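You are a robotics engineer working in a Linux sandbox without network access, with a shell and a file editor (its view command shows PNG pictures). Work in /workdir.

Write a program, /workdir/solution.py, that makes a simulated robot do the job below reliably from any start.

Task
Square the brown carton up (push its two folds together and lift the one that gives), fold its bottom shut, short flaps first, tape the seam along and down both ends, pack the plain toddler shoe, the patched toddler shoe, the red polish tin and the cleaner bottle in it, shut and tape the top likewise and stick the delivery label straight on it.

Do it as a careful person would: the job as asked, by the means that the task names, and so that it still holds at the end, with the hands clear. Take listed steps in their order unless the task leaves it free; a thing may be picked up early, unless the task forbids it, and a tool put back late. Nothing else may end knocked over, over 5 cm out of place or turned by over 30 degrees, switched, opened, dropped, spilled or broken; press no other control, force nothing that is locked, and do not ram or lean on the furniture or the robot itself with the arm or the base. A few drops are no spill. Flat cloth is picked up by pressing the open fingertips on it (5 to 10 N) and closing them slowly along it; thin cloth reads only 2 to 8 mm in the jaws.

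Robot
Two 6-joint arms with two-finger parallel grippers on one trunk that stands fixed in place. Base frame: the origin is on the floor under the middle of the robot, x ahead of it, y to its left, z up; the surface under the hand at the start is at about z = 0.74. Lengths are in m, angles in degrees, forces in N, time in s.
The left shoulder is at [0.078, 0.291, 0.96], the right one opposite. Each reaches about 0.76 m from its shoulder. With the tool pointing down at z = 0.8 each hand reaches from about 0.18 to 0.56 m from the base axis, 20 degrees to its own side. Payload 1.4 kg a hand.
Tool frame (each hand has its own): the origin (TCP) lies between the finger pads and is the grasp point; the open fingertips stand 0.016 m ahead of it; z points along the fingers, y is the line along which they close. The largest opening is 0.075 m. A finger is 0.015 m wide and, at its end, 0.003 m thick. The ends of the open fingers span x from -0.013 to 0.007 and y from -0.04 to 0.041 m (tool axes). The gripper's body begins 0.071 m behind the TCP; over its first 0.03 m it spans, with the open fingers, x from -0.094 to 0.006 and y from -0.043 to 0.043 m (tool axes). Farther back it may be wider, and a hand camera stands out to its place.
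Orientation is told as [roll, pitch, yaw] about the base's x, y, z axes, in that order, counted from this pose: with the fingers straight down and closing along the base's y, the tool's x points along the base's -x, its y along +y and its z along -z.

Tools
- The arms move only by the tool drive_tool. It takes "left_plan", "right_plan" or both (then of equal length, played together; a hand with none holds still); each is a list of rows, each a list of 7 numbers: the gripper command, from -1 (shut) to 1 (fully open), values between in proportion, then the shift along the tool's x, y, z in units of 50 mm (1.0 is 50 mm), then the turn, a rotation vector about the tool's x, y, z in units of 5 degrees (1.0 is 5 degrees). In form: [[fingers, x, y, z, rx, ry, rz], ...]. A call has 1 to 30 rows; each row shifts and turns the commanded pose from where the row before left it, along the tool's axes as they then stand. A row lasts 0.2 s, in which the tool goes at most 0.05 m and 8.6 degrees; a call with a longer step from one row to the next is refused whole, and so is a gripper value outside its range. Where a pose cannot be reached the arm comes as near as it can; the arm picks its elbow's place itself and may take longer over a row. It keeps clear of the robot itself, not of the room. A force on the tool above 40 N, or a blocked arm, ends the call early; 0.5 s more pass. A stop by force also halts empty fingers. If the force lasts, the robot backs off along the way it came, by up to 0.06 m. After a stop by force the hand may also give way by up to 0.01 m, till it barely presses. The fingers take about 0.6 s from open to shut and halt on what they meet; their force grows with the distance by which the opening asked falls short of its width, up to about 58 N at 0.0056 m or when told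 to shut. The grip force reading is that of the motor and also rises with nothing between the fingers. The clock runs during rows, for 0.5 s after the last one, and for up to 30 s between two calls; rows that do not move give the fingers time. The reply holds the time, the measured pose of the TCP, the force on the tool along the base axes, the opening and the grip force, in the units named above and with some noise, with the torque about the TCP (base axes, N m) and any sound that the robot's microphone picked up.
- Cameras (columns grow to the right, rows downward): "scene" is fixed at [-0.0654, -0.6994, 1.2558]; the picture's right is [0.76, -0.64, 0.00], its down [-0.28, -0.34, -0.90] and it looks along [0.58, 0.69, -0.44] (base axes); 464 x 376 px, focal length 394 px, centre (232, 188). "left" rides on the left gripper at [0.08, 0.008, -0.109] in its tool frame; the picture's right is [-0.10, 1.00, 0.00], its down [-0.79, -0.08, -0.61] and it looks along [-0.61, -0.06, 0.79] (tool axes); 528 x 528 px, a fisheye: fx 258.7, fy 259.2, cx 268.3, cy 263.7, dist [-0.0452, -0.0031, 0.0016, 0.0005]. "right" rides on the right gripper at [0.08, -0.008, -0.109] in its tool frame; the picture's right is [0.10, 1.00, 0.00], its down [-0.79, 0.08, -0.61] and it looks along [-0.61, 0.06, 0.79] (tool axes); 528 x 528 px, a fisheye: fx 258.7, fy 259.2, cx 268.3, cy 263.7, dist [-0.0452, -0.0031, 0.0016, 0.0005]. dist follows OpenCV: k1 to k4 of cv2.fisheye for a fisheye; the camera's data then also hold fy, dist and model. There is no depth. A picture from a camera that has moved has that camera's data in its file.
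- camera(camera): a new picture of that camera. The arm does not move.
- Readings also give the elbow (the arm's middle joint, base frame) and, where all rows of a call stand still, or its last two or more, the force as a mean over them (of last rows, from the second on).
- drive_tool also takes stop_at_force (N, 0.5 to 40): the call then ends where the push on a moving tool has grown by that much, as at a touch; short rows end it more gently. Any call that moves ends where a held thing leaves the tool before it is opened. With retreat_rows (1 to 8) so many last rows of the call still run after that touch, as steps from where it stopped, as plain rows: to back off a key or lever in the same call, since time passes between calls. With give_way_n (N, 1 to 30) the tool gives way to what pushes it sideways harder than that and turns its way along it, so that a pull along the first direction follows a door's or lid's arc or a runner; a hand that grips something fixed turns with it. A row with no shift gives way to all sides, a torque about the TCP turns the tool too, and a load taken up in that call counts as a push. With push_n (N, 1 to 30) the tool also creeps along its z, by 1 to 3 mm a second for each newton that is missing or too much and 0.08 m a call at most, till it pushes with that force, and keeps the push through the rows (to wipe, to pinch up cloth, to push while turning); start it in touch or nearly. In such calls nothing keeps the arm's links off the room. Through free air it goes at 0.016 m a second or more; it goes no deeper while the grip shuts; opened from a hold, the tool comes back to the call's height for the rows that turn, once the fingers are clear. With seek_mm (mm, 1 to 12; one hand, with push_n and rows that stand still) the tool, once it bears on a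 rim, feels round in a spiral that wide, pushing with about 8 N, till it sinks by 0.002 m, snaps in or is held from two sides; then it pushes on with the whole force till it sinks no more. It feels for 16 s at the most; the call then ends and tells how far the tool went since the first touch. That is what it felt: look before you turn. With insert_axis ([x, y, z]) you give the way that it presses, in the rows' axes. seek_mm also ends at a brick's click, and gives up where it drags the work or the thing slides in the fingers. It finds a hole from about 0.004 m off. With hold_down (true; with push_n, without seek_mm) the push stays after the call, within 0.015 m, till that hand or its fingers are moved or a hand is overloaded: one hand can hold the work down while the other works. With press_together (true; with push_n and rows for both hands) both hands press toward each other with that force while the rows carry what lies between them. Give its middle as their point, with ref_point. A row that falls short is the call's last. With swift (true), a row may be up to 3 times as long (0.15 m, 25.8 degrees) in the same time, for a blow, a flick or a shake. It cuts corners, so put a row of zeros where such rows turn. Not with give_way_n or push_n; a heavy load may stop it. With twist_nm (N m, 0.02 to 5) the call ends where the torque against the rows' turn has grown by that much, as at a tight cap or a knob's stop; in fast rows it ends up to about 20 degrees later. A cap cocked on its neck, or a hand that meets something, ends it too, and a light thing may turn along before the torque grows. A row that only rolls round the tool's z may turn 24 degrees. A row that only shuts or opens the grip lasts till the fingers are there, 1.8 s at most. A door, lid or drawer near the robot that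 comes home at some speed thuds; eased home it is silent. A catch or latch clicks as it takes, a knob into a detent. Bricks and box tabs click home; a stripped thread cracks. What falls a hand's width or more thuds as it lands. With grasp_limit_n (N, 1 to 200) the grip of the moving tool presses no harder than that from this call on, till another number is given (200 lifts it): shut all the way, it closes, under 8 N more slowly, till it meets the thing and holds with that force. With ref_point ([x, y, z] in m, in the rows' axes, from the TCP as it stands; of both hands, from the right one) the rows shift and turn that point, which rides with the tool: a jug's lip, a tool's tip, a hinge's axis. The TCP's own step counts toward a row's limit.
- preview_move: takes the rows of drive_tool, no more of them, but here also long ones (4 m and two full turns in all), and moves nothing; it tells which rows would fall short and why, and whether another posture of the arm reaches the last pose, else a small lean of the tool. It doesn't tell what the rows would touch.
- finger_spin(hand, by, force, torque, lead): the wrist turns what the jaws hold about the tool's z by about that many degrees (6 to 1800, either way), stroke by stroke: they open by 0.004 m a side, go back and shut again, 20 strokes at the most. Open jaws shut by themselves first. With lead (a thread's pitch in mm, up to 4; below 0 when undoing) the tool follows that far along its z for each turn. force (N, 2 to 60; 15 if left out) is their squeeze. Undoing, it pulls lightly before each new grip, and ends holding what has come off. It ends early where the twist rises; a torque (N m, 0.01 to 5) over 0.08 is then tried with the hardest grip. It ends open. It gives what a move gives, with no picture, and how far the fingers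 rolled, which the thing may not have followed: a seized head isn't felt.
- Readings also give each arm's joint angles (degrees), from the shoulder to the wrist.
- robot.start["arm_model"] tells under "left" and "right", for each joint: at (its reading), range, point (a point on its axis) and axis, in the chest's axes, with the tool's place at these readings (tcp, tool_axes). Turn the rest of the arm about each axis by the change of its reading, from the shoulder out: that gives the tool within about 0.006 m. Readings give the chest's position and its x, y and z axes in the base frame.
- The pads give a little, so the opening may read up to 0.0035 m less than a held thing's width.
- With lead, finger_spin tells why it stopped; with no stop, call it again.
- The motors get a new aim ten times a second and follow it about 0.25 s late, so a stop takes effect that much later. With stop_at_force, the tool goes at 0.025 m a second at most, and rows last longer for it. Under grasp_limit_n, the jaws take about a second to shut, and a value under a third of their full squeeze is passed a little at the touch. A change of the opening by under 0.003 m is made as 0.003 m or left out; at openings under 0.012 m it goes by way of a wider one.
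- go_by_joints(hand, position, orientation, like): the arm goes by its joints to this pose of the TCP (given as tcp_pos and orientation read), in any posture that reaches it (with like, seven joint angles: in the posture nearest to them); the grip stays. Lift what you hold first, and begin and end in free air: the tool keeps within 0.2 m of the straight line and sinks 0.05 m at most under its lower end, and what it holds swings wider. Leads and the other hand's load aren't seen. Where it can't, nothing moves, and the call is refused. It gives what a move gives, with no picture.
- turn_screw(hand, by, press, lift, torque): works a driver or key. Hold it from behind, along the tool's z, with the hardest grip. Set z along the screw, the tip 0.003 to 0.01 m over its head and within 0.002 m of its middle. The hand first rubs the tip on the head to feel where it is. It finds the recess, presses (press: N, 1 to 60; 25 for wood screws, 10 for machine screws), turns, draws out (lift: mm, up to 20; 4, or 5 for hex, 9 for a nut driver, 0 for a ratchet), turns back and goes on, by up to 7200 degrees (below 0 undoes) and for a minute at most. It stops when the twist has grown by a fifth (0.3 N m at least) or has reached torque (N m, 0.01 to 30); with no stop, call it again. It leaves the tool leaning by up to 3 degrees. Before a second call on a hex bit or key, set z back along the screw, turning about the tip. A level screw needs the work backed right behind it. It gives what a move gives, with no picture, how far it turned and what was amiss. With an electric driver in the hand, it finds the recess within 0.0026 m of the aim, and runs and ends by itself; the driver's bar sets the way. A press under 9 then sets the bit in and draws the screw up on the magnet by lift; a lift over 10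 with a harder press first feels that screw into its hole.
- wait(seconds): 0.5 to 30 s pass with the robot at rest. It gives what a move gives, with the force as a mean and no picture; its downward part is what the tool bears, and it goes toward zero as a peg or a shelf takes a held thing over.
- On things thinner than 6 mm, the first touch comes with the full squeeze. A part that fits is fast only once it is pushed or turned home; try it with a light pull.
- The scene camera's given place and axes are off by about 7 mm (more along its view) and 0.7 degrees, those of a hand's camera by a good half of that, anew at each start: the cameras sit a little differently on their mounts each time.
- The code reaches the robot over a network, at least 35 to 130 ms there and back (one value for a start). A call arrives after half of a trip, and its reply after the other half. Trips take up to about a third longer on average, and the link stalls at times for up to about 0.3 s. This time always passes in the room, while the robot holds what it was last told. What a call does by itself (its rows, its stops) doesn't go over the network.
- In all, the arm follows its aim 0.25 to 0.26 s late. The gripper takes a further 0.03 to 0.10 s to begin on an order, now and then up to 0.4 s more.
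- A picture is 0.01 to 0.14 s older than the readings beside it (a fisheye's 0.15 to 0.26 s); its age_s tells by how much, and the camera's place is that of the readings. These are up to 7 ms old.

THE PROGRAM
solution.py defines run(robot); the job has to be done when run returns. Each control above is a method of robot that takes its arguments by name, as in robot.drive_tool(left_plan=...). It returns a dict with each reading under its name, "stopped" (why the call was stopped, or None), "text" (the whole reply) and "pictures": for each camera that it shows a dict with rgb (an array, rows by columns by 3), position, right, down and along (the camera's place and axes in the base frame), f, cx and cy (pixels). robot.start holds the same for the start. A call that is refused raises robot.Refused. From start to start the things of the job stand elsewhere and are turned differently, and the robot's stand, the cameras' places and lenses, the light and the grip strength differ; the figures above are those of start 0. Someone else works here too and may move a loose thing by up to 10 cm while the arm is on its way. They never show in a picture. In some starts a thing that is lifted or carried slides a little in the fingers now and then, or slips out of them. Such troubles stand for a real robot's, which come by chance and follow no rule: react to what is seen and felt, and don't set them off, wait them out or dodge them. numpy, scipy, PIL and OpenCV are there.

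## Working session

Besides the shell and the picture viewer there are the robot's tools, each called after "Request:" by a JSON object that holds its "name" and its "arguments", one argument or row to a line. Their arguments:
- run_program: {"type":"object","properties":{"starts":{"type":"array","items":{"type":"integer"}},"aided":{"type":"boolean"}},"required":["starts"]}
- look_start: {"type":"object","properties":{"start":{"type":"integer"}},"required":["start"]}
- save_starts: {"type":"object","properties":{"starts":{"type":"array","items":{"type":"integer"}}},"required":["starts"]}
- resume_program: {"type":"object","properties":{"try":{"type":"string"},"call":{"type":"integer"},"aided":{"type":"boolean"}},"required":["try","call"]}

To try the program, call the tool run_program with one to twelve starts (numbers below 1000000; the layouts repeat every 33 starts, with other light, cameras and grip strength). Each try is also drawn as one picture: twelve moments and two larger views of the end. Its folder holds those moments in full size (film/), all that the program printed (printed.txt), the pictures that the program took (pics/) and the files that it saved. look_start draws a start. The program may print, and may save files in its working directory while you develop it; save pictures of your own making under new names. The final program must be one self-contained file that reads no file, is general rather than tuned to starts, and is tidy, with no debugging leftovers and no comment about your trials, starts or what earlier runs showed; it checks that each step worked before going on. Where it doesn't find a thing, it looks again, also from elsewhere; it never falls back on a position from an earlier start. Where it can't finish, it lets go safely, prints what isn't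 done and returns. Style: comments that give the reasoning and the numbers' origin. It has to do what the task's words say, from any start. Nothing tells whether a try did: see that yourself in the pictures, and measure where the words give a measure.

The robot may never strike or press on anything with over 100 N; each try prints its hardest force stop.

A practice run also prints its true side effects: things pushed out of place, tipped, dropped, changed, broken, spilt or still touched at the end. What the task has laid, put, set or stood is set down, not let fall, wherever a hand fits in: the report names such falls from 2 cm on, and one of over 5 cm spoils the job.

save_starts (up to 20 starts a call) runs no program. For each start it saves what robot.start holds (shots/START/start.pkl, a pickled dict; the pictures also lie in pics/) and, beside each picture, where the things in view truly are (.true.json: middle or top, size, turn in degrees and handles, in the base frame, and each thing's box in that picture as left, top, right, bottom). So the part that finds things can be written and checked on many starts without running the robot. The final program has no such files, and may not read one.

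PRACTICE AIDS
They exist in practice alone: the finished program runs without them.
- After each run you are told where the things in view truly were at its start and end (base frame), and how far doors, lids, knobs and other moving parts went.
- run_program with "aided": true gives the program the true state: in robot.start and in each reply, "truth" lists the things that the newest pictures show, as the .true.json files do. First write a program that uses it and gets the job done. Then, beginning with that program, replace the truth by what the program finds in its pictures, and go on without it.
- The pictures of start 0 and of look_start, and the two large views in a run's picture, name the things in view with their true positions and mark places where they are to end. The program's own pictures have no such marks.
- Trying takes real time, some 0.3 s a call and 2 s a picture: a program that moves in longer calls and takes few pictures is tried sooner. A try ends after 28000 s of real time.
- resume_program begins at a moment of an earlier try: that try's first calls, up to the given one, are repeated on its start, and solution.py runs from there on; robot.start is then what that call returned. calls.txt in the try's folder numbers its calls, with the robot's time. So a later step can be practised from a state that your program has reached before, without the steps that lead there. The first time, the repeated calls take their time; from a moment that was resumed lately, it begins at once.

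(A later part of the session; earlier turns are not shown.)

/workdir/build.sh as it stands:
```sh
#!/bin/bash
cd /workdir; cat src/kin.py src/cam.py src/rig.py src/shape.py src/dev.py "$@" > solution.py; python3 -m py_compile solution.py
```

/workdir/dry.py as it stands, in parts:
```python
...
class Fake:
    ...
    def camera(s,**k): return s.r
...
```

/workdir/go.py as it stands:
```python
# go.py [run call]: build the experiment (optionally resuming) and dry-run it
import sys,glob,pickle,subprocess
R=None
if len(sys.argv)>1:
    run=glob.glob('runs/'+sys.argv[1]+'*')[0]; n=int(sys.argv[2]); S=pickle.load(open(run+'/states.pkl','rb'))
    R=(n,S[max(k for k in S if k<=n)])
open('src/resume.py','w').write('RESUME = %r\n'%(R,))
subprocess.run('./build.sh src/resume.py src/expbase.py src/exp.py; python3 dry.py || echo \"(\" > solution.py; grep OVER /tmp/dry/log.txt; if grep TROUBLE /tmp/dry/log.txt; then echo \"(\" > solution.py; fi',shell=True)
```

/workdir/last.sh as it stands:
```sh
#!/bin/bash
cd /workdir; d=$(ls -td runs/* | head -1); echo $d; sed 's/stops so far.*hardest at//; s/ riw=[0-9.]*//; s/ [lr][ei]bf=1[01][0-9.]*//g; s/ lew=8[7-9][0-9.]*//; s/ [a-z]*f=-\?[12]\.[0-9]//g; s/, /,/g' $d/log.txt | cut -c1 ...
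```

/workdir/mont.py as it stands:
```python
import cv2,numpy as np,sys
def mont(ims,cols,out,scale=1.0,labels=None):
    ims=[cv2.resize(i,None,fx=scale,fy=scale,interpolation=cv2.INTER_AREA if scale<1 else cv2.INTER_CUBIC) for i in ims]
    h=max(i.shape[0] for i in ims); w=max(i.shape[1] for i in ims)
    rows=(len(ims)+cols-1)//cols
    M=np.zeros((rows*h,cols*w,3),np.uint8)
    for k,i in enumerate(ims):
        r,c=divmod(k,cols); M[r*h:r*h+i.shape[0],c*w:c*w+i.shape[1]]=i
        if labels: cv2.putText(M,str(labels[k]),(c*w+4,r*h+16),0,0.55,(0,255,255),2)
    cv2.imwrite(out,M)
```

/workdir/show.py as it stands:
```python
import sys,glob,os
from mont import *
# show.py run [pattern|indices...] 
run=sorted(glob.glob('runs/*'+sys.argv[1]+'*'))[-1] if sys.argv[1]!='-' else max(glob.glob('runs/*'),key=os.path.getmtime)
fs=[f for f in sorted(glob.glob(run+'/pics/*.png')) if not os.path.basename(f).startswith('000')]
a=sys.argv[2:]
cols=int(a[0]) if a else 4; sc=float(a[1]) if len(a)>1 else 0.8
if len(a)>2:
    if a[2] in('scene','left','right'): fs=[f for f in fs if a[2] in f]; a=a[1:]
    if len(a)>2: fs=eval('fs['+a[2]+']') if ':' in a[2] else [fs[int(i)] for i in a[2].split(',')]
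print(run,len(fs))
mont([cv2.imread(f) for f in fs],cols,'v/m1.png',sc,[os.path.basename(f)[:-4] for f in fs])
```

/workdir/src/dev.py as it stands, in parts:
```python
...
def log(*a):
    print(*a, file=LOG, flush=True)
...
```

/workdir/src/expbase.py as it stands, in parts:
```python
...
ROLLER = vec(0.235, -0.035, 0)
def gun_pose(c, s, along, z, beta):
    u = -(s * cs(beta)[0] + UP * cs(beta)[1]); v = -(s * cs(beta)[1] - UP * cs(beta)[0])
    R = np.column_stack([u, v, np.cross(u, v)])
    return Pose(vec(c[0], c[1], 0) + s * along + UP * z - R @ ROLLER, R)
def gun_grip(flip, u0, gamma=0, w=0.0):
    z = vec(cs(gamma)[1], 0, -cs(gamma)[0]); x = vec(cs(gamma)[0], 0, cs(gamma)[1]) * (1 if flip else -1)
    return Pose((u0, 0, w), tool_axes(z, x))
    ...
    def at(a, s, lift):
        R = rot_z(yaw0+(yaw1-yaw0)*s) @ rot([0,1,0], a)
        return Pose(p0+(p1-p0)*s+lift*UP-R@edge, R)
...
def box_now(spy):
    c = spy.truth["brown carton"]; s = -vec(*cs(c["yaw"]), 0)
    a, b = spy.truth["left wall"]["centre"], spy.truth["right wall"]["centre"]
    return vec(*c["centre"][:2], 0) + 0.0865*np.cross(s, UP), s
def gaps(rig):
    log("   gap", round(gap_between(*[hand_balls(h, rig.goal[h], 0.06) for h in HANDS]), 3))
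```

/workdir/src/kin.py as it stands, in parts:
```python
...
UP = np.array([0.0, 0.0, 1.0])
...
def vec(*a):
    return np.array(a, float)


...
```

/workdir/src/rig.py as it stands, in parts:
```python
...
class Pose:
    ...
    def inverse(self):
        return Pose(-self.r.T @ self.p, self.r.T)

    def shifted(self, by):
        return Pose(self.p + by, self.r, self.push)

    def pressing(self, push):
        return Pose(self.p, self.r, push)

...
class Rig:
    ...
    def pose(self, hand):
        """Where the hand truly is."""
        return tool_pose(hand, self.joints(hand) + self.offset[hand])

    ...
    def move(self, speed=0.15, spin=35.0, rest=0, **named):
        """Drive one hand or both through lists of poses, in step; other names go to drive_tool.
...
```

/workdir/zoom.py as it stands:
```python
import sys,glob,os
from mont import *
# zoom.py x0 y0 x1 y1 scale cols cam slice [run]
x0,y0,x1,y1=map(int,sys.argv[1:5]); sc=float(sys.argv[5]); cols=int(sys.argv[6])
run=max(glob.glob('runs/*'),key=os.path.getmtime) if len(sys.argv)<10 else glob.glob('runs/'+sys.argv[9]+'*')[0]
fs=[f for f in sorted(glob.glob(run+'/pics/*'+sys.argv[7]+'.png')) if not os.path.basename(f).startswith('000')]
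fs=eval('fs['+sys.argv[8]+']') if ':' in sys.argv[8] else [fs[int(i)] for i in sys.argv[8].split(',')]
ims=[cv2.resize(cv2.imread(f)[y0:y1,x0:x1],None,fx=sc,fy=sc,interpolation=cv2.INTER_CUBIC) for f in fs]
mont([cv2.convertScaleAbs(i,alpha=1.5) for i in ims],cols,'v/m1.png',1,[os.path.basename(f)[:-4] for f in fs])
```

```bash
cd /workdir; cat src/rig.py; cat src/expbase.py
```

```text
class Trouble(Exception):
    """A step did not work out."""


class Pose:
    """A place and axes in the base frame; for a hand also the force that it is to press with there."""

    def __init__(self, p, r=np.eye(3), push=(0, 0, 0)):
        self.p, self.r, self.push = np.array(p, float), np.array(r, float), np.array(push, float)

    def __matmul__(self, other):
        return Pose(self.at(other.p), self.r @ other.r, self.push)

    def at(self, local):
        return np.asarray(local, float) @ self.r.T + self.p

    def local(self, points):
        return (np.asarray(points, float) - self.p) @ self.r

    def inverse(self):
        return Pose(-self.r.T @ self.p, self.r.T)

    def shifted(self, by):
        return Pose(self.p + by, self.r, self.push)

    def pressing(self, push):
        return Pose(self.p, self.r, push)

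    def toward(self, other, share):
        turn = Rotation.from_rotvec(np.radians(turn_between(self.r, other.r)) * share).as_matrix()
        return Pose(self.p + (other.p - self.p) * share, self.r @ turn, self.push + (other.push - self.push) * share)


def tool_pose(hand, q):
    points, r = arm_frames(hand, q)
    return Pose(points[-1], r)


def give_under(hand, q, point, force):
    """Degrees by which each joint yields to a force on a point (tool frame) of the hand."""
    here = tool_pose(hand, q).at(point)
    levers = [(tool_pose(hand, q + 0.01 * step).at(point) - here) / math.radians(0.01) for step in np.eye(6)]
    return np.degrees(np.array(levers) @ force / JOINT_STIFFNESS)


JOINT_STIFFNESS = vec(300, 1000, 1000, 13, 16, 11)  # N m / rad: torque readings over the joints' lag
FINGERTIP = vec(-0.004, 0, 0.016)


class Rig:
    """Moves the hands through true poses: the joints' offsets and their give are taken out on the way."""

    def __init__(self, robot):
        self.robot = robot
        self.reply = robot.start
        self.offset = {h: np.zeros(6) for h in HANDS}
        self.trim = {h: np.zeros(6) for h in HANDS}
        self.aim = {h: self.read_pose(h) for h in HANDS}
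        self.goal = dict(self.aim)
        self.grip = {h: 1.0 for h in HANDS}
        self.load = {h: (0.0, FINGERTIP) for h in HANDS}  # the weight in the hand, and its middle
        self.point = {h: FINGERTIP for h in HANDS}  # where a push is applied

    def read_pose(self, hand):
        return Pose(self.reply[hand + "_tcp_pos"], from_rpy(self.reply[hand + "_orientation"]))

    def joints(self, hand):
        """The joint readings; the pose reading has more digits, so it is used where it can be."""
        read = self.read_pose(hand)
        q = joints_for(hand, read.p, read.r)
        return np.delete(self.reply[hand + "_joint angles"], 2) if q is None else q

    def pose(self, hand):
        """Where the hand truly is."""
        return tool_pose(hand, self.joints(hand) + self.offset[hand])

    def force(self, hand):
        return np.array(self.reply.get(hand + "_mean force", self.reply[hand + "_ft_force"]), float)

    def opening(self, hand):
        return self.reply[hand + "_opening"]

    def _command(self, hand, goal):
        q = joints_for(hand, goal.p, goal.r)
        if q is not None:
            weight, middle = self.load[hand]
            lead = self.trim[hand] - self.offset[hand]
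            if weight:
                lead = lead + give_under(hand, q, middle, weight * UP)
            if goal.push.any():
                lead = lead + give_under(hand, q, self.point[hand], goal.push)
            q = q + lead
        over = 90.0 if q is None else max(np.max(JOINT_LO + 0.3 - q), np.max(q - JOINT_HI + 0.3))
        if over > 8:
            raise Trouble(f"the {hand} hand cannot reach {np.round(goal.p, 3)} {q}")
        command = tool_pose(hand, q)
        if over > 0:
            # A few degrees beyond a wrist stop: keep the TCP's place and give up that much of the turn.
            for _ in range(6):
                held = tool_pose(hand, np.clip(q, JOINT_LO + 0.3, JOINT_HI - 0.3))
                near = joints_for(hand, command.p, held.r)
                q = q if near is None else near
            self.over = max(getattr(self, "over", 0), over)
            return tool_pose(hand, np.clip(q, JOINT_LO + 0.3, JOINT_HI - 0.3))
        return command

    def move(self, speed=0.15, spin=35.0, rest=0, **named):
        """Drive one hand or both through lists of poses, in step; other names go to drive_tool.

        Returns why the move was stopped, or None.
        """
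        paths = {h: named.pop(h) for h in HANDS if h in named}
        paths = {h: [self.goal[h]] + ([p] if isinstance(p, Pose) else list(p)) for h, p in paths.items()}
        legs = max(len(p) for p in paths.values()) - 1
        for path in paths.values():
            path += [path[-1]] * (legs + 1 - len(path))
        seconds = [max(max(np.linalg.norm(p[i + 1].p - p[i].p) / speed,
                           np.linalg.norm(turn_between(p[i].r, p[i + 1].r)) / spin,
                           np.linalg.norm(p[i + 1].push - p[i].push) / 10.0) for p in paths.values()) + 1e-6
                   for i in range(legs)]
        clock = np.concatenate([[0], np.cumsum(seconds)])
        places = np.interp(np.linspace(0, clock[-1], int(clock[-1] / 0.2) + 2)[1:], clock, np.arange(legs + 1))
        legs_at = np.minimum(places.astype(int), legs - 1)
        aims = {h: [self._command(h, path[i].toward(path[i + 1], s - i)) for i, s in zip(legs_at, places)]
                for h, path in paths.items()}
        for h, path in paths.items():
            aims[h] += [aims[h][-1]] * rest
            self.goal[h] = path[-1]
        return self._play(aims, named)

    def _play(self, aims, options):
        # A row may go 50 mm and 8.6 degrees; longer ones are split, for both hands alike.
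        rows = {h: [] for h in aims}
        for i in range(len(next(iter(aims.values())))):
            pairs = {h: (steps[i - 1] if i else self.aim[h], steps[i]) for h, steps in aims.items()}
            parts = 1 + int(max(max(np.linalg.norm(b.p - a.p) / 0.049, np.linalg.norm(turn_between(a.r, b.r)) / 8.4)
                                for a, b in pairs.values()))
            for h, (a, b) in pairs.items():
                rows[h] += [a.toward(b, (k + 1) / parts) for k in range(parts)]
        for first in range(0, len(next(iter(rows.values()))), 30):
            plans = {}
            for h, steps in rows.items():
                plans[h + "_plan"] = []
                for step in steps[first:first + 30]:
                    was = self.aim[h]
                    plans[h + "_plan"].append([self.grip[h], *(was.local(step.p) / 0.05).tolist(),
                                               *(turn_between(was.r, step.r) / 5).tolist()])
                    self.aim[h] = step
            self.reply = self.robot.drive_tool(**plans, **options)
            why = self.reply["stopped"] or ("fell short" if "short" in self.reply["text"] else None)
            if why:
                # The controller has taken the places that both hands got to as their new aims.
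                self.aim = {h: self.read_pose(h) for h in HANDS}
                self.goal.update({h: self.pose(h) for h in aims})
                return why
        return None

    def swing(self, **goals):
        """Free travel, straight in joint space, so that no joint passes its stop on the way."""
        paths = {}
        for h, goal in goals.items():
            self.trim[h] = np.zeros(6)
            now = self.goal[h]
            q0, q1 = joints_for(h, now.p, now.r), joints_for(h, goal.p, goal.r)
            if q1 is None:
                raise Trouble(f"the {h} hand cannot reach {np.round(goal.p, 3)}")
            paths[h] = [tool_pose(h, q0 + (q1 - q0) * s) for s in np.linspace(0, 1, 13)[1:]]
        return self.move(speed=0.21, spin=38.0, **paths)

    def settle(self, *hands, times=2):
        """In free air: lead the joints by what friction and sag have left them short of the goal."""
        for _ in range(times):
            for h in hands:
                miss = joints_for(h, self.goal[h].p, self.goal[h].r) - self.joints(h) - self.offset[h]
                self.trim[h] = np.clip(self.trim[h] + 0.8 * miss, -4, 4)
            self.move(**{h: self.goal[h] for h in hands})

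    def fingers(self, rows=3, **named):
        """Set the openings (in m; 0 shuts) of one hand or both."""
        aims = {}
        for h in HANDS:
            if h in named:
                self.grip[h] = float(np.clip(named.pop(h) / 0.0375 - 1, -1, 1))
                aims[h] = [self.aim[h]] * rows
        return self._play(aims, named)
def pointing(hand_yaw, lean_dir, lean, ahead=0):
    """fingers down at yaw, then the hand's body leans toward lean_dir by lean degrees"""
    return rot(np.cross(UP, lean_dir), lean) @ rot_z(hand_yaw) @ rot([0, 1, 0], -ahead) @ FINGERS_DOWN
def tip(p, R): return Pose(np.array(p) - 0.016 * R[:, 2] + 0.004 * R[:, 0], R)
def start0(robot):
    spy = Spy(robot); rig = Rig(spy); spy.rig = rig
    rig.offset = {"left": vec(0.2, 0.2, 0.2, 1.0, -0.33, -0.35), "right": vec(0.07, 0.1, 0.3, 1.9, 1.38, -1.2)}
    rig.goal = {h: rig.pose(h) for h in HANDS}
    if RESUME:
        spy.n = RESUME[0]; rig.__dict__.update(unflat(pickle.loads(RESUME[1]))); spy.truth = {**rig.__dict__.pop('_truth', {}), **spy.truth}
    return spy, rig
def run(robot):
    spy, rig = start0(robot); rig.over = 0
    try: exp(spy, rig)
    except Trouble as t: log("TROUBLE", t)
    if rig.over: log("OVER", round(rig.over, 1))
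def cs(a): return math.cos(math.radians(a)), math.sin(math.radians(a))
def carton_frame(spy):
    c = spy.truth["inside"]; e = vec(*cs(c["yaw"]), 0); f = np.cross(UP, e)
    mid = vec(c["top"][0], c["top"][1], 0.74) + 0.049*f
    return mid, e, f
ROLLER = vec(0.235, -0.035, 0)
def gun_pose(c, s, along, z, beta):
    u = -(s * cs(beta)[0] + UP * cs(beta)[1]); v = -(s * cs(beta)[1] - UP * cs(beta)[0])
    R = np.column_stack([u, v, np.cross(u, v)])
    return Pose(vec(c[0], c[1], 0) + s * along + UP * z - R @ ROLLER, R)
def gun_grip(flip, u0, gamma=0, w=0.0):
    z = vec(cs(gamma)[1], 0, -cs(gamma)[0]); x = vec(cs(gamma)[0], 0, cs(gamma)[1]) * (1 if flip else -1)
    return Pose((u0, 0, w), tool_axes(z, x))
L,W=.24,.17
def corners(c,yaw,th):
    e=vec(*cs(yaw),0); g=vec(*cs(yaw+th),0); c=vec(c[0],c[1],0)
    A=c-L/2*e-W/2*g
    return A,A+L*e,A+L*e+W*g,A+W*g,e,g
def pinch(p,along,tilt,flip=-1):
    z=-UP*cs(tilt)[0]+along*cs(tilt)[1]
    return Pose(p,tool_axes(z,along*flip))
def standing(spy):
    c=spy.truth["brown carton"]; th=spy.now.get("left wall",spy.now.get("right wall"))["now"]
    return vec(*c["centre"][:2],0)+W/2*vec(*cs(c["yaw"]+th),0), c["yaw"], th
def touch(rig, h, way, dist, N=8):
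    rig.move(speed=0.008, stop_at_force=N, **{h: rig.goal[h].shifted(way*dist)})
    log("touch", h, rig.pose(h).at(FINGERTIP))
def poke(p, inward, lean, ahead=0):
    """closed fingertips: lowest corner on p, body leaning away from inward"""
    z = -UP*cs(lean)[0] + inward*cs(lean)[1]
    R = tool_axes(z, -np.cross(UP, inward)*np.sign(np.cross(UP, inward)[0])) @ rot([0,1,0], -ahead)
    return Pose(p - R@FINGERTIP + UP*0.003*abs(cs(lean)[1]), R)
def wall_grip(hand, tau, toe, cam):
    """tool axes in the box frame (x forward, y left, z up): tau off the wall normal, toe below the horizontal"""
    n = vec(0,-SIDE[hand],0); t = vec(cs(toe)[0],0,-cs(toe)[1])
    return tool_axes(n*cs(tau)[0]+t*cs(tau)[1], n*cam)
GRIPS = {"left": (35, 28, -1), "right": (45, 10, 1)}
def on_wall(hand, box, at, gap=0.0, N=0.0, grips=GRIPS):
    tau, toe, cam = grips[hand]; R = wall_grip(hand, tau, toe, cam)
    corner = vec(0.001 if cam > 0 else -0.008, 0, 0.016)
    return (box @ Pose(vec(at[0], (0.124+gap)*SIDE[hand], at[1]) - R@corner, R)).pressing(-N*SIDE[hand]*box.r[:,1])
def quarter(spy, rig, box, at, c1, yaw1, half, N=6):
    """box: level frame at the walls' middle; half: (forward, down) extents"""
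    rig.fingers(left=0.06, right=0.06)
    rig.swing(**{h: on_wall(h, box, at, 0.04).shifted(0.10*UP) for h in HANDS})
    rig.move(speed=0.1, **{h: on_wall(h, box, at, 0.025) for h in HANDS}); rig.settle(*HANDS, times=1)
    rig.move(speed=0.03, rest=2, **{h: [on_wall(h, box, at), on_wall(h, box, at, 0, N)] for h in HANDS})
    spy.camera(camera="scene")
    yaw0 = heading(box.r[:,0]); path = []
    for s, lift in [(0, 0.015)]+[(s, 0.015) for s in np.linspace(0, 1, 10)[1:]]+[(1, 0.0)]:
        a = 90*s; p = box.p + (vec(*c1, 0)-box.p)*s
        p[2] = 0.74 + half[0]*cs(a)[1] + half[1]*cs(a)[0] + lift
        path.append(Pose(p, rot_z(yaw0+(yaw1-yaw0)*s) @ rot([0,1,0], a)))
    for part in (path[:6], path[6:11], path[11:]):
        rig.move(speed=0.06, spin=25, rest=2, **{h: [on_wall(h, b, at, 0, N) for b in part] for h in HANDS})
        spy.camera(camera="scene")
    rig.move(speed=0.04, **{h: [on_wall(h, path[-1], at), on_wall(h, path[-1], at, 0.04)] for h in HANDS})
    spy.camera(camera="scene")
def flap_pinch(box, skew, cam, side=0.0, bend=0.0, depth=0.014):
    """box: x = tube axis away from the pinched end, z toward the pinched flap"""
    z = vec(cs(skew)[0], cs(skew)[1], 0); R = tool_axes(z, vec(0,cam,0))
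    hinge = Pose((-0.0555, side, 0.087), rot([0,1,0], bend))
    return box @ hinge @ Pose((-0.085+depth, 0, 0), R)
def stand_up(spy, rig, box, c1, yaw1):
    h = "right"; G = lambda b, bend, depth=0.014: flap_pinch(b, -8, -1, 0, bend, depth)
    P0 = flap_pinch(box, -8, -1, 0, 0); P0 = Pose(P0.p, G(box, 15).r)
    rig.fingers(right=0.05)
    rig.swing(right=Pose(P0.at([0,0,-0.045]), P0.r).shifted(0.08*UP)); rig.move(right=Pose(P0.at([0,0,-0.045]), P0.r)); rig.settle(h, times=1)
    rig.move(speed=0.06, right=P0); rig.fingers(right=0)
    rig.load[h] = (1.3, FINGERTIP)
    yaw0 = heading(box.r[:,0]); edge = vec(0.1405, 0, -0.089)
    p0 = box.at(edge); p1 = vec(*c1, 0.74) - rot_z(yaw1)@vec(0.089,0,0)
    def at(a, s, lift):
        R = rot_z(yaw0+(yaw1-yaw0)*s) @ rot([0,1,0], a)
        return Pose(p0+(p1-p0)*s+lift*UP-R@edge, R)
    steps = [(8,0,0,15),(25,0.2,0,15),(42,0.55,0.005,10),(56,0.9,0.015,3),(56,1,0.015,0),(58,1,0,0),(70,1,0,-4),(80,1,0,-9),(90,1,0,-15)]
    for a, s, lift, bend in steps:
        P = G(at(a, s, lift), bend)
        if a >= 70: P = Pose(G(at(a, s, lift), 0).p, P.r)
        if a == 80: rig.fingers(right=0.012); rig.load[h] = (0, FINGERTIP)
        rig.move(speed=0.08, spin=25, right=P, rest=1)
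    rig.fingers(right=0.04); rig.move(speed=0.08, right=Pose(P.at([0,0,-0.05]), P.r))
def on_flap(hinge, n, R, ang, r, gap=0.0, corner=vec(-0.008,0,0.016)):
    """tip corner on a flap's outer face; n: inward normal of its wall"""
    d = UP*cs(ang)[0]+n*cs(ang)[1]; out = UP*cs(ang)[1]-n*cs(ang)[0]
    return Pose(hinge+r*d+(0.004+gap)*out-R@corner, R)
def flap_axes(n, lean, ahead, cam=-1):
    g = np.cross(UP, n); g *= np.sign(g[0])
    t = -UP*cs(ahead)[0]+g*cs(ahead)[1]
    return tool_axes(t*cs(lean)[0]+n*cs(lean)[1], n*cam)
def lean_axes(e, g, le, lg, roll):
    """fingers down, pointing le toward e and lg toward g; ramp (-x) faces g turned by roll"""
    z = unit(-UP + e*math.tan(math.radians(le)) + g*math.tan(math.radians(lg)))
    return tool_axes(z, -(rot_z(roll)@g))
def box_now(spy):
    c = spy.truth["brown carton"]; s = -vec(*cs(c["yaw"]), 0)
    a, b = spy.truth["left wall"]["centre"], spy.truth["right wall"]["centre"]
    return vec(*c["centre"][:2], 0) + 0.0865*np.cross(s, UP), s
def gaps(rig):
    log("   gap", round(gap_between(*[hand_balls(h, rig.goal[h], 0.06) for h in HANDS]), 3))
```

Request:
{"name": "resume_program", "arguments": {
  "try": "runs/041_start0",
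  "call": 173,
  "aided": true
}}

```text
start 0: the program ran to its end; ended at 423 s after 25 calls; force stops 0; side effects: parcel gun is still touched; picture: runs/042_start0/film.png
truly, at the start (base frame, m): plain toddler shoe middle [0.385, 0.166, 0.761], turned -88.0 degrees; brown carton inside top [0.426, -0.129, 0.828], turned -95.0 degrees; patched toddler shoe middle [0.385, 0.074, 0.761], turned -91.0 degrees; red polish tin middle [0.431, 0.267, 0.752], turned 167.0 degrees; cleaner bottle middle [0.687, 0.007, 0.784], turned 69.0 degrees; delivery label middle [0.565, 0.185, 0.815], turned -90.0 degrees; brown carton left bottom flap middle [0.384, -0.089, 0.749], turned to 0.0 degrees (shut 90.0, open 0.0); brown carton front bottom flap middle [0.377, -0.124, 0.742], turned to 0.0 degrees (shut 90.0, open 0.0); brown carton left wall middle [0.479, -0.098, 0.749], turned to 2.0 degrees (shut 90.0, open 0.0); brown carton back bottom flap middle [0.361, -0.293, 0.752], turned to 0.0 degrees (shut 90.0, open 0.0); brown carton right bottom flap middle [0.362, -0.328, 0.745], turned to -0.0 degrees (shut 90.0, open 0.0); label feeder middle [0.591, 0.185, 0.777], turned -90.0 degrees; brown carton back wall middle [0.459, -0.302, 0.752], turned to 178.0 degrees (shut 90.0, open 0.0); brown carton left top flap middle [0.573, -0.107, 0.749], turned to 0.0 degrees (shut 90.0, open 0.0); brown carton right wall middle [0.456, -0.337, 0.745], turned to 2.0 degrees (shut 90.0, open 0.0); brown carton front top flap middle [0.574, -0.142, 0.742], turned to 0.0 degrees (shut 90.0, open 0.0)
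truly, at the end (base frame, m): brown carton middle [0.323, -0.193, 0.881], turned -72.0 degrees; plain toddler shoe middle [0.385, 0.166, 0.761], turned -88.0 degrees; brown carton inside top [0.406, -0.167, 0.931], turned -72.0 degrees; patched toddler shoe middle [0.385, 0.074, 0.761], turned -91.0 degrees; red polish tin middle [0.431, 0.267, 0.752], turned 167.0 degrees; cleaner bottle middle [0.687, 0.007, 0.784], turned 69.0 degrees; delivery label middle [0.565, 0.185, 0.815], turned -90.0 degrees; brown carton left wall middle [0.37, -0.054, 0.881], turned to 87.6 degrees (shut 90.0, open 0.0); red tape gun middle [0.341, 0.019, 1.078], turned -75.0 degrees; brown carton left top flap middle [0.37, -0.055, 0.787], turned to 1.2 degrees (shut 90.0, open 0.0); brown carton front bottom flap middle [0.364, -0.18, 0.937], turned to 90.6 degrees (shut 90.0, open 0.0); brown carton front top flap middle [0.324, -0.193, 0.783], turned to 1.5 degrees (shut 90.0, open 0.0); brown carton back bottom flap middle [0.449, -0.16, 0.937], turned to 90.6 degrees (shut 90.0, open 0.0); brown carton back top flap middle [0.49, -0.147, 0.783], turned to 0.1 degrees (shut 90.0, open 0.0); brown carton right bottom flap middle [0.433, -0.246, 0.921], turned to 105.9 degrees (shut 90.0, open 0.0); brown carton right wall middle [0.444, -0.286, 0.881], turned to 87.6 degrees (shut 90.0, open 0.0)
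truly, parts that move: brown carton left bottom flap turns from 90 (shut) to 0 (open) degrees: 0 at the start, 0 to 109 on the way, 106.1 at the end; brown carton front bottom flap turns from 90 (shut) to 0 (open) degrees: 0 at the start, 0 to 90.7 on the way, 90.6 at the end; brown carton left wall turns from 90 (shut) to 0 (open) degrees: 2 at the start, 2 to 87.6 on the way, 87.6 at the end; brown carton back bottom flap turns from 90 (shut) to 0 (open) degrees: 0 at the start, 0 to 90.6 on the way, 90.6 at the end; brown carton right bottom flap turns from 90 (shut) to 0 (open) degrees: -0 at the start, -0 to 109.1 on the way, 105.9 at the end; brown carton back wall turns from 90 (shut) to 0 (open) degrees: 178 at the start, 92.4 to 178 on the way, 92.4 at the end; brown carton left top flap turns from 90 (shut) to 0 (open) degrees: 0 at the start, 0 to 1.2 on the way, 1.2 at the end; brown carton right wall turns from 90 (shut) to 0 (open) degrees: 2 at the start, 2 to 87.6 on the way, 87.6 at the end
```

```bash
cd /workdir; F="tail -n 70" W=200 ./last.sh; python3 zoom.py 130 60 380 300 2.2 3 scene -3:
```

```text
runs/042_start0
#174 t382 R[0.455,-0.352,1.096] F[1,-4,-7] o22 e[3,-16,-7] heard: rip  babf=89.9 frbf=90.7 C[0.32,-0.182,0.881] y-73 t90
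    [ -0.136  -0.035 100.   ] [[ 4.5 -2. ]] roller [-135.   -1.  -32.]
#175 t383 R[0.454,-0.352,1.11] F[1,-4,-7] o22 e[3,-16,-7] heard: rip  babf=90 frbf=90.7 C[0.32,-0.182,0.881] y-73 t90
    [ -0.136  -0.02  100.   ] [[ 4.5 -2. ]] roller [-135.   -1.  -17.]
#176 t384 R[0.454,-0.35,1.13] F[2,-2,-7] o22 e[3,-14,-5]  babf=90.1 frbf=90.7 C[0.32,-0.182,0.881] y-73 t90
    [ -0.136  -0.002 100.   ] [[ 4.5 -2. ]] roller [-130.   -2.    4.]
#177 t386 R[0.448,-0.335,1.135] F[1,-1,-2] o22 e[0,-6,-3] heard: rip  babf=90.5 frbf=90.7 C[0.32,-0.182,0.881] y-73 t90
    [-0.136  0.003 98.222] [[ 4.9 -0.3]] roller [-108.    2.   11.]
#178 t387 R[0.443,-0.324,1.135] F[3,-2,-2] o22 e[-2,-3,-6]  babf=90.5 frbf=90.7 C[0.32,-0.182,0.881] y-73 t90
    [-0.133  0.007 96.444] [[4.7 1.4]] roller [-95.  10.  11.]
#179 t388 R[0.441,-0.316,1.138] F[2,-1,1] o22 e[-2,-2,-6]  babf=90.5 frbf=90.7 C[0.32,-0.182,0.881] y-73 t90
    [-0.129  0.011 94.667] [[4.  2.9]] roller [-94.  11.  11.]
#180 t389 R[0.438,-0.304,1.143] F[2,-1,0] o22 e[-3,0,-4]  babf=90.5 frbf=90.7 C[0.32,-0.182,0.881] y-73 t90
    [-0.122  0.012 92.   ] [[2.  4.5]] roller [-99.   9.  11.]
#181 t391 R[0.429,-0.273,1.147] F[1,-2,4] o22 e[0,-3,7] heard: rip  babf=90.5 frbf=90.7 C[0.32,-0.182,0.881] y-73 t90
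    [-0.1    0.012 88.   ] [[2 7]] roller [-86.   6.   9.]
#182 cam scene  babf=90.5 frbf=90.7 C[0.32,-0.182,0.881] y-73 t90
#183 t397 L[0.361,0.013,0.988] F[4,-3,2] o62 e[3,2,0]  babf=90.6 frbf=90.7 C[0.32,-0.182,0.881] y-73 t90
#184 t398 L[0.361,0.014,0.987] F[3,-3,1] o0 e[2,3,0]  babf=90.6 frbf=90.7 C[0.32,-0.182,0.881] y-73 t90
#185 t400 L[0.303,-0.002,0.873] F[0,1,3] o0 e[1,1,1]  babf=90.6 frbf=90.7 C[0.32,-0.182,0.881] y-73 t90
#186 t402 L[0.314,-0.042,0.874] F[-1,2,1] o0 e[0,0,1]  babf=90.6 frbf=90.7 C[0.32,-0.182,0.881] y-73 t90
#187 t405 R[0.405,-0.199,1.152] F[1,-1,-1] o22 e[-1,-4,9] heard: rip,rip,rip  babf=90.6 frbf=90.6 C[0.32,-0.182,0.881] y-73 t90
    [-0.05   0.012 80.   ] [[2 7]] roller [-37.   7.  10.]
   gap 0.2
#188 t409 R[0.382,-0.122,1.15] F[-1,-3,-1] o22 e[-1,-3,5] heard: rip,rip  babf=90.6 frbf=90.6 C[0.32,-0.182,0.881] y-73 t90
    [ 0.     0.012 72.   ] [[2 7]] roller [13.  5. 10.]
   gap 0.144
#189 t413 R[0.359,-0.052,1.146] F[0,-2,-2] o22 e[-2,-4,2] heard: rip,rip,rip  babf=90.6 frbf=90.6 C[0.32,-0.182,0.881] y-73 t90
    [ 0.05   0.012 65.   ] [[2 7]] roller [64.  3. 10.]
   gap 0.093
#190 t416 R[0.345,0.004,1.14] F[-1,-3,2] o22 e[1,-4,0] heard: rip,rip  babf=90.6 frbf=90.6 C[0.32,-0.182,0.881] y-73 t90
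    [ 0.09   0.012 60.   ] [[2 7]] roller [105.  -1.  10.]
   gap 0.053
#191 cam scene  babf=90.6 frbf=90.6 C[0.32,-0.182,0.881] y-73 t90
#192 t418 R[0.331,0.042,1.133] F[0,-3,-5] o22 e[-2,-2,-9]  babf=90.6 frbf=90.6 C[0.32,-0.182,0.881] y-73 t90
    [ 0.122  0.012 58.   ] [[2.  4.5]] roller [142.   3.   4.]
   gap 0.038
#193 t419 R[0.33,0.049,1.126] F[-1,-3,-6] o22 e[-1,-2,-9]  babf=90.6 frbf=90.6 C[0.32,-0.182,0.881] y-73 t90
    [ 0.127  0.012 55.778] [[0.3 4.9]] roller [134.   4.   3.]
   gap 0.032
#194 t420 R[0.328,0.056,1.118] F[-1,-2,-4] o22 e[-2,-1,-7]  babf=90.6 frbf=90.6 C[0.32,-0.182,0.881] y-73 t90
    [ 0.131  0.009 53.556] [[-1.4  4.7]] roller [126.   8.   3.]
   gap 0.025
#195 t421 R[0.326,0.062,1.111] F[0,-3,-4] o22 e[-2,1,-5]  babf=90.6 frbf=90.6 C[0.321,-0.185,0.881] y-73 t90
    [ 0.135  0.005 51.333] [[-2.9  4. ]] roller [121.   9.   4.]
   gap 0.018
#196 t423 R[0.324,0.066,1.103] F[-2,-6,0] o22 e[-1,-2,0]  babf=90.6 frbf=90.6 C[0.323,-0.193,0.881] y-72 t90
    [ 0.136 -0.002 48.   ] [[-4.5  2. ]] roller [108.  12.   7.]
   gap 0.008
#197 cam scene  babf=90.6 frbf=90.6 C[0.323,-0.193,0.881] y-72 t90
#198 cam left  babf=90.6 frbf=90.6 C[0.323,-0.193,0.881] y-72 t90
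```

View /workdir/v/m1.png

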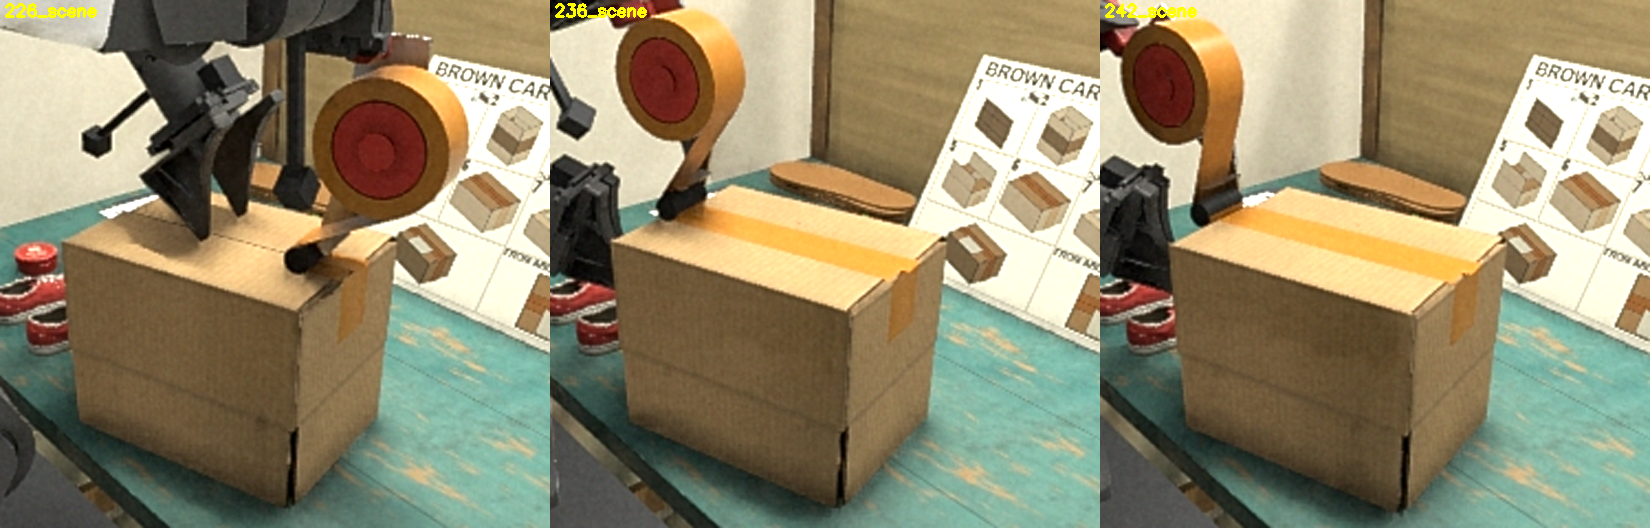

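```bash
cd /workdir; sed -n '/^def exp/,$p' runs/041_start0/solution.py; cut -c1-150 runs/041_start0/log.txt | tail -n 32
```

```text
def exp(spy, rig):
    c, s = box_now(spy); top = 0.939; r = 0.0125
    R = tool_axes(-UP*cs(40)[0]-s*cs(40)[1], s)
    P = lambda al, dz, N=0: Pose(c+al*s+(top+dz)*UP-R@vec(0.001,0,0.016), R).pressing(-N*UP)
    rig.fingers(left=0.062)
    rig.swing(left=P(0.01, 0.075)); rig.settle("left", times=1)
    rig.move(speed=0.04, rest=2, left=[P(0.01, 0.05), P(0.01, 0.025, 7), P(0.01, 0.0, 13)])
    rig.move(speed=0.03, rest=2, left=P(0.01, -0.001, 16))
    g = gun_grip(1, 0.035, w=0.0); t = spy.truth["red tape gun"]; rig.point["right"] = g.local(ROLLER)
    d = vec(*t["handles"][0]) - (rig.pose("right") @ g.inverse()).p; d = np.clip(d, -0.02, 0.02); log("d", d)
    c, s = box_now(spy)
    def T(al, z, beta, push=(0,0)): return (gun_pose(c, s, al, top+z, beta) @ g).shifted(-d).pressing(push[0]*s-push[1]*UP)
    def go(*a, **k):
        rig.move(speed=0.03, rest=2, right=T(*a), **k); log("   ", np.round(a[:3],3), a[3:], spy.now.get("red tape gun",{}).get("centre"))
    rig.move(right=T(-0.155,-0.055,100))
    go(-0.124-r,-0.055,100); go(-0.124-r,-0.055,100,(4,0))
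    go(-0.124-r,-0.02,100,(4,2)); go(-0.124-r,0.008,100,(3,-2)); spy.camera(camera="scene")
    go(-0.124-r*.7,r+0.003,97,(3,0)); go(-0.118,r+0.001,92,(3,2)); gaps(rig)
    go(-0.10,r,88,(3,8)); gaps(rig); spy.camera(camera="scene")
    rig.move(speed=0.04, rest=3, left=[P(0.01, 0.0, 8), P(0.01, 0.005, 0), P(0.03, 0.04, 0)])
    spy.camera(camera="scene"); spy.camera(camera="left")
#166 t368 L[0.421, -0.018, 1.055] F[-2, 1, -1] o62 e[0, 0, 0]  babf=43.2 batf=2.2 frbf=47.8 lebf=109 letf=1.2 lew=87.6 ribf=109.1 riw=87.6 C[0.323, -0
#167 t371 L[0.404, -0.137, 1.034] F[-5, 6, -4] o62 e[-1, 2, 2]  babf=43.2 batf=2.2 frbf=47.8 lebf=109 letf=1.2 lew=87.6 ribf=109.1 riw=87.6 C[0.323, -
#168 t372 L[0.404, -0.139, 1.033] F[1, 0, -1] o62 e[-1, 2, 3]  babf=43.2 batf=2.2 frbf=47.8 lebf=109 letf=1.2 lew=87.6 ribf=109.1 riw=87.6 C[0.323, -0
#169 t375 L[0.405, -0.138, 0.959] F[3, -2, 12] o62 e[14, -20, 21]  babf=89.5 frbf=90.7 frtf=1.7 lebf=108.4 letf=1.2 lew=87.6 ribf=108.5 riw=87.6 C[0.3
#170 t376 L[0.406, -0.138, 0.958] F[-1, 2, 10] o62 e[18, -25, 25]  babf=89.8 frbf=90.7 frtf=1.7 lebf=108.4 letf=1.2 lew=87.6 ribf=108.5 riw=87.6 C[0.3
d [0.0073 0.002  0.0112]
#171 t377 R[0.458, -0.369, 1.072] F[3, -1, -4] o22 e[-4, -1, -14]  babf=89.8 frbf=90.7 frtf=1.7 lebf=108.4 letf=1.2 lew=87.6 ribf=108.5 riw=87.6 C[0.3
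#172 t379 R[0.453, -0.353, 1.074] F[3, -2, -3] o22 e[-4, -3, -14]  babf=89.8 frbf=90.7 frtf=1.7 lebf=108.4 letf=1.2 lew=87.6 ribf=108.5 riw=87.6 C[0.3
    [ -0.136  -0.055 100.   ] () [0.463, -0.362, 1.015]
#173 t380 R[0.453, -0.352, 1.073] F[2, -6, -5] o22 e[1, -13, -6] heard: rip  babf=89.9 frbf=90.7 frtf=1.7 lebf=108.4 letf=1.2 lew=87.6 ribf=108.5 riw=
    [ -0.136  -0.055 100.   ] ((4, 0),) [0.464, -0.362, 1.014]
#174 t383 R[0.454, -0.353, 1.102] F[2, -5, -6] o22 e[3, -15, -7] heard: rip  babf=89.9 frbf=90.7 frtf=1.7 lebf=108.4 letf=1.2 lew=87.6 ribf=108.4 riw=
    [ -0.136  -0.02  100.   ] ((4, 2),) [0.463, -0.364, 1.043]
#175 t384 R[0.451, -0.344, 1.137] F[2, -1, -3] o22 e[-2, -4, -12]  babf=90 frbf=90.7 frtf=1.7 lebf=108.2 letf=1.2 lew=87.6 ribf=107.3 riw=87.6 C[0.32,
    [ -0.136   0.008 100.   ] ((3, -2),) [0.461, -0.35, 1.077]
#176 cam scene  babf=90 frbf=90.7 lebf=108.2 letf=1.2 lew=87.6 ribf=107.3 riw=87.6 C[0.32, -0.182, 0.881] y-73 t90
#177 t386 R[0.447, -0.329, 1.142] F[1, -1, -6] o22 e[-2, -1, -14]  babf=90 frbf=90.7 lebf=108.2 letf=1.2 lew=87.6 ribf=107.3 riw=87.6 C[0.32, -0.182, 
    [-0.133  0.016 97.   ] ((3, 0),) [0.456, -0.336, 1.082]
#178 t388 R[0.436, -0.299, 1.144] F[3, -2, -2] o22 e[-3, -1, -11]  babf=90.3 frbf=90.7 lebf=108.2 letf=1.2 lew=87.6 ribf=107.3 riw=87.6 C[0.32, -0.182
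    [-0.118  0.014 92.   ] ((3, 2),) [0.446, -0.311, 1.085]
   gap 0.117
#179 t390 R[0.427, -0.27, 1.146] F[1, -2, 4] o22 e[1, -3, 11] heard: snap, rip  babf=90.7 frbf=90.7 lebf=108.2 letf=1.2 lew=87.6 ribf=107.3 riw=87.6 C
    [-0.1    0.012 88.   ] ((3, 8),) [0.438, -0.286, 1.09]
   gap 0.092
#180 cam scene  babf=90.7 frbf=90.7 lebf=108.2 letf=1.2 lew=87.6 ribf=107.3 riw=87.6 C[0.32, -0.182, 0.881] y-73 t90
#181 t394 L[0.399, -0.123, 0.994] F[0, 0, -2] o62 e[1, 0, -2]  babf=90.7 frbf=90.6 lebf=107.6 letf=1.2 lew=87.6 ribf=107.3 riw=87.6 C[0.32, -0.182, 0.
#182 cam scene  babf=90.7 frbf=90.6 lebf=107.6 letf=1.2 lew=87.6 ribf=107.3 riw=87.6 C[0.32, -0.182, 0.881] y-73 t90
#183 cam left  babf=90.7 frbf=90.6 lebf=107.6 letf=1.2 lew=87.6 ribf=107.3 riw=87.6 C[0.32, -0.182, 0.881] y-73 t90
```

```bash
cd /workdir; cat > src/exp.py <<'EOF'
def exp(spy, rig):
    c, s = box_now(spy); top = 0.939; r = 0.0125; f = np.cross(UP, s)
    g = gun_grip(1, 0.035, w=0.0); d = vec(0.0073,0.002,0.0112)
    def T(al, z, beta, push=(0,0)): return (gun_pose(c, s, al, top+z, beta) @ g).shifted(-d).pressing(push[0]*s-push[1]*UP)
    def go(*a, **k):
        rig.move(speed=0.025, spin=15, right=T(*a), **k); x = (rig.pose("right") @ g.inverse()).at(ROLLER)+d-c
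        log("   ", np.round(a[:3],3), np.round(a[3:],1), "roller", np.round(1000*vec(x@s, x@f, x[2]-top)))
    go(0.105, r, 52, (1, 7)); gaps(rig)
    rig.move(speed=0.08, left=rig.goal["left"].shifted(0.05*s+0.04*f)); gaps(rig)
    go(0.125, r, 48, (0, 5)); go(0.138, 0.004, 46, (0, 4)); go(0.138, -0.010, 45, (0, 3)); spy.camera(camera="scene"); spy.camera(camera="left")
    for al, z in ((0.128, -0.014), (0.120, -0.025), (0.115, -0.04), (0.110, -0.055)): go(al, z, 45, (-1, 3)); gaps(rig)
    spy.camera(camera="scene"); spy.camera(camera="left")
    for be in (52, 59, 66): go(0.110, -0.055, be, (-1, 3))
    spy.camera(camera="left")
    for al in (0.125, 0.14, 0.16, 0.18): go(al, -0.055, 60, (0, 0)); gaps(rig)
    spy.camera(camera="scene"); spy.camera(camera="left")
EOF
python3 go.py runs/042 190 | tail -n 30
```

```text
Traceback (most recent call last):
  File "/workdir/go.py", line 5, in <module>
    run=glob.glob('runs/'+sys.argv[1]+'*')[0]; n=int(sys.argv[2]); S=pickle.load(open(run+'/states.pkl','rb'))
        ~~~~~~~~~~~~~~~~~~~~~~~~~~~~~~~~~~^^^
IndexError: list index out of range
```

```bash
cd /workdir; cat go.py; python3 go.py 042 190 | tail -n 34 | cut -c1-120
```

```text
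# go.py [run call]: build the experiment (optionally resuming) and dry-run it
import sys,glob,pickle,subprocess
R=None
if len(sys.argv)>1:
    run=glob.glob('runs/'+sys.argv[1]+'*')[0]; n=int(sys.argv[2]); S=pickle.load(open(run+'/states.pkl','rb'))
    R=(n,S[max(k for k in S if k<=n)])
open('src/resume.py','w').write('RESUME = %r\n'%(R,))
subprocess.run('./build.sh src/resume.py src/expbase.py src/exp.py; python3 dry.py || echo \"(\" > solution.py; grep OVER /tmp/dry/log.txt; if grep TROUBLE /tmp/dry/log.txt; then echo \"(\" > solution.py; fi',shell=True)
dry ok 16
```

```bash
cd /workdir; grep gap /tmp/dry/log.txt | tr '\n' ' '
```

```text
   gap 0.026    gap 0.06    gap 0.012    gap 0.011    gap 0.001    gap -0.009    gap 0.02    gap 0.011    gap -0.005    gap -0.015 
```

```bash
cd /workdir; sed -i 's/shifted(0.05\*s+0.04\*f)/shifted(0.16*s-0.02*f+0.02*UP)/' src/exp.py; python3 go.py 042 190; grep gap /tmp/dry/log.txt | tr '\n' ' '
```

```text
dry ok 16
   gap 0.026    gap 0.104    gap 0.045    gap 0.043    gap 0.036    gap 0.029    gap 0.071    gap 0.062    gap 0.046    gap 0.033 
```

Request:
{"name": "resume_program", "arguments": {
  "try": "runs/042_start0",
  "call": 190,
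  "aided": true
}}

```text
start 0: the program ran to its end; ended at 443 s after 23 calls; force stops 0; side effects: parcel gun is still touched; picture: runs/043_start0/film.png
truly, at the start (base frame, m): plain toddler shoe middle [0.385, 0.166, 0.761], turned -88.0 degrees; brown carton inside top [0.426, -0.129, 0.828], turned -95.0 degrees; patched toddler shoe middle [0.385, 0.074, 0.761], turned -91.0 degrees; red polish tin middle [0.431, 0.267, 0.752], turned 167.0 degrees; cleaner bottle middle [0.687, 0.007, 0.784], turned 69.0 degrees; delivery label middle [0.565, 0.185, 0.815], turned -90.0 degrees; brown carton left bottom flap middle [0.384, -0.089, 0.749], turned to 0.0 degrees (shut 90.0, open 0.0); brown carton front bottom flap middle [0.377, -0.124, 0.742], turned to 0.0 degrees (shut 90.0, open 0.0); brown carton left wall middle [0.479, -0.098, 0.749], turned to 2.0 degrees (shut 90.0, open 0.0); brown carton back bottom flap middle [0.361, -0.293, 0.752], turned to 0.0 degrees (shut 90.0, open 0.0); brown carton right bottom flap middle [0.362, -0.328, 0.745], turned to -0.0 degrees (shut 90.0, open 0.0); label feeder middle [0.591, 0.185, 0.777], turned -90.0 degrees; brown carton back wall middle [0.459, -0.302, 0.752], turned to 178.0 degrees (shut 90.0, open 0.0); brown carton left top flap middle [0.573, -0.107, 0.749], turned to 0.0 degrees (shut 90.0, open 0.0); brown carton right wall middle [0.456, -0.337, 0.745], turned to 2.0 degrees (shut 90.0, open 0.0); brown carton front top flap middle [0.574, -0.142, 0.742], turned to 0.0 degrees (shut 90.0, open 0.0)
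truly, at the end (base frame, m): brown carton middle [0.332, -0.224, 0.881], turned -70.0 degrees; plain toddler shoe middle [0.385, 0.166, 0.761], turned -88.0 degrees; brown carton inside top [0.413, -0.194, 0.931], turned -70.0 degrees; patched toddler shoe middle [0.385, 0.074, 0.761], turned -91.0 degrees; red polish tin middle [0.431, 0.267, 0.752], turned 167.0 degrees; cleaner bottle middle [0.687, 0.007, 0.784], turned 69.0 degrees; delivery label middle [0.565, 0.185, 0.815], turned -90.0 degrees; red tape gun middle [0.338, 0.044, 1.033], turned -71.0 degrees; brown carton left wall middle [0.373, -0.083, 0.881], turned to 87.6 degrees (shut 90.0, open 0.0); brown carton left top flap middle [0.373, -0.084, 0.787], turned to 1.2 degrees (shut 90.0, open 0.0); brown carton front bottom flap middle [0.372, -0.209, 0.937], turned to 90.6 degrees (shut 90.0, open 0.0); brown carton back bottom flap middle [0.456, -0.186, 0.937], turned to 90.5 degrees (shut 90.0, open 0.0); label feeder middle [0.591, 0.185, 0.777], turned -90.0 degrees; brown carton back wall middle [0.497, -0.171, 0.881], turned to 92.4 degrees (shut 90.0, open 0.0); brown carton front top flap middle [0.332, -0.223, 0.783], turned to 1.4 degrees (shut 90.0, open 0.0); brown carton back top flap middle [0.497, -0.171, 0.783], turned to 0.2 degrees (shut 90.0, open 0.0)
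truly, parts that move: brown carton left bottom flap turns from 90 (shut) to 0 (open) degrees: 0 at the start, 0 to 108.4 on the way, 106.1 at the end; brown carton front bottom flap turns from 90 (shut) to 0 (open) degrees: 0 at the start, 0 to 90.7 on the way, 90.6 at the end; brown carton left wall turns from 90 (shut) to 0 (open) degrees: 2 at the start, 2 to 87.6 on the way, 87.6 at the end; brown carton back bottom flap turns from 90 (shut) to 0 (open) degrees: 0 at the start, 0 to 90.6 on the way, 90.5 at the end; brown carton right bottom flap turns from 90 (shut) to 0 (open) degrees: -0 at the start, -0 to 108.5 on the way, 105.9 at the end; brown carton back wall turns from 90 (shut) to 0 (open) degrees: 178 at the start, 92.4 to 178 on the way, 92.4 at the end; brown carton left top flap turns from 90 (shut) to 0 (open) degrees: 0 at the start, 0 to 1.2 on the way, 1.2 at the end; brown carton right wall turns from 90 (shut) to 0 (open) degrees: 2 at the start, 2 to 87.6 on the way, 87.6 at the end
```

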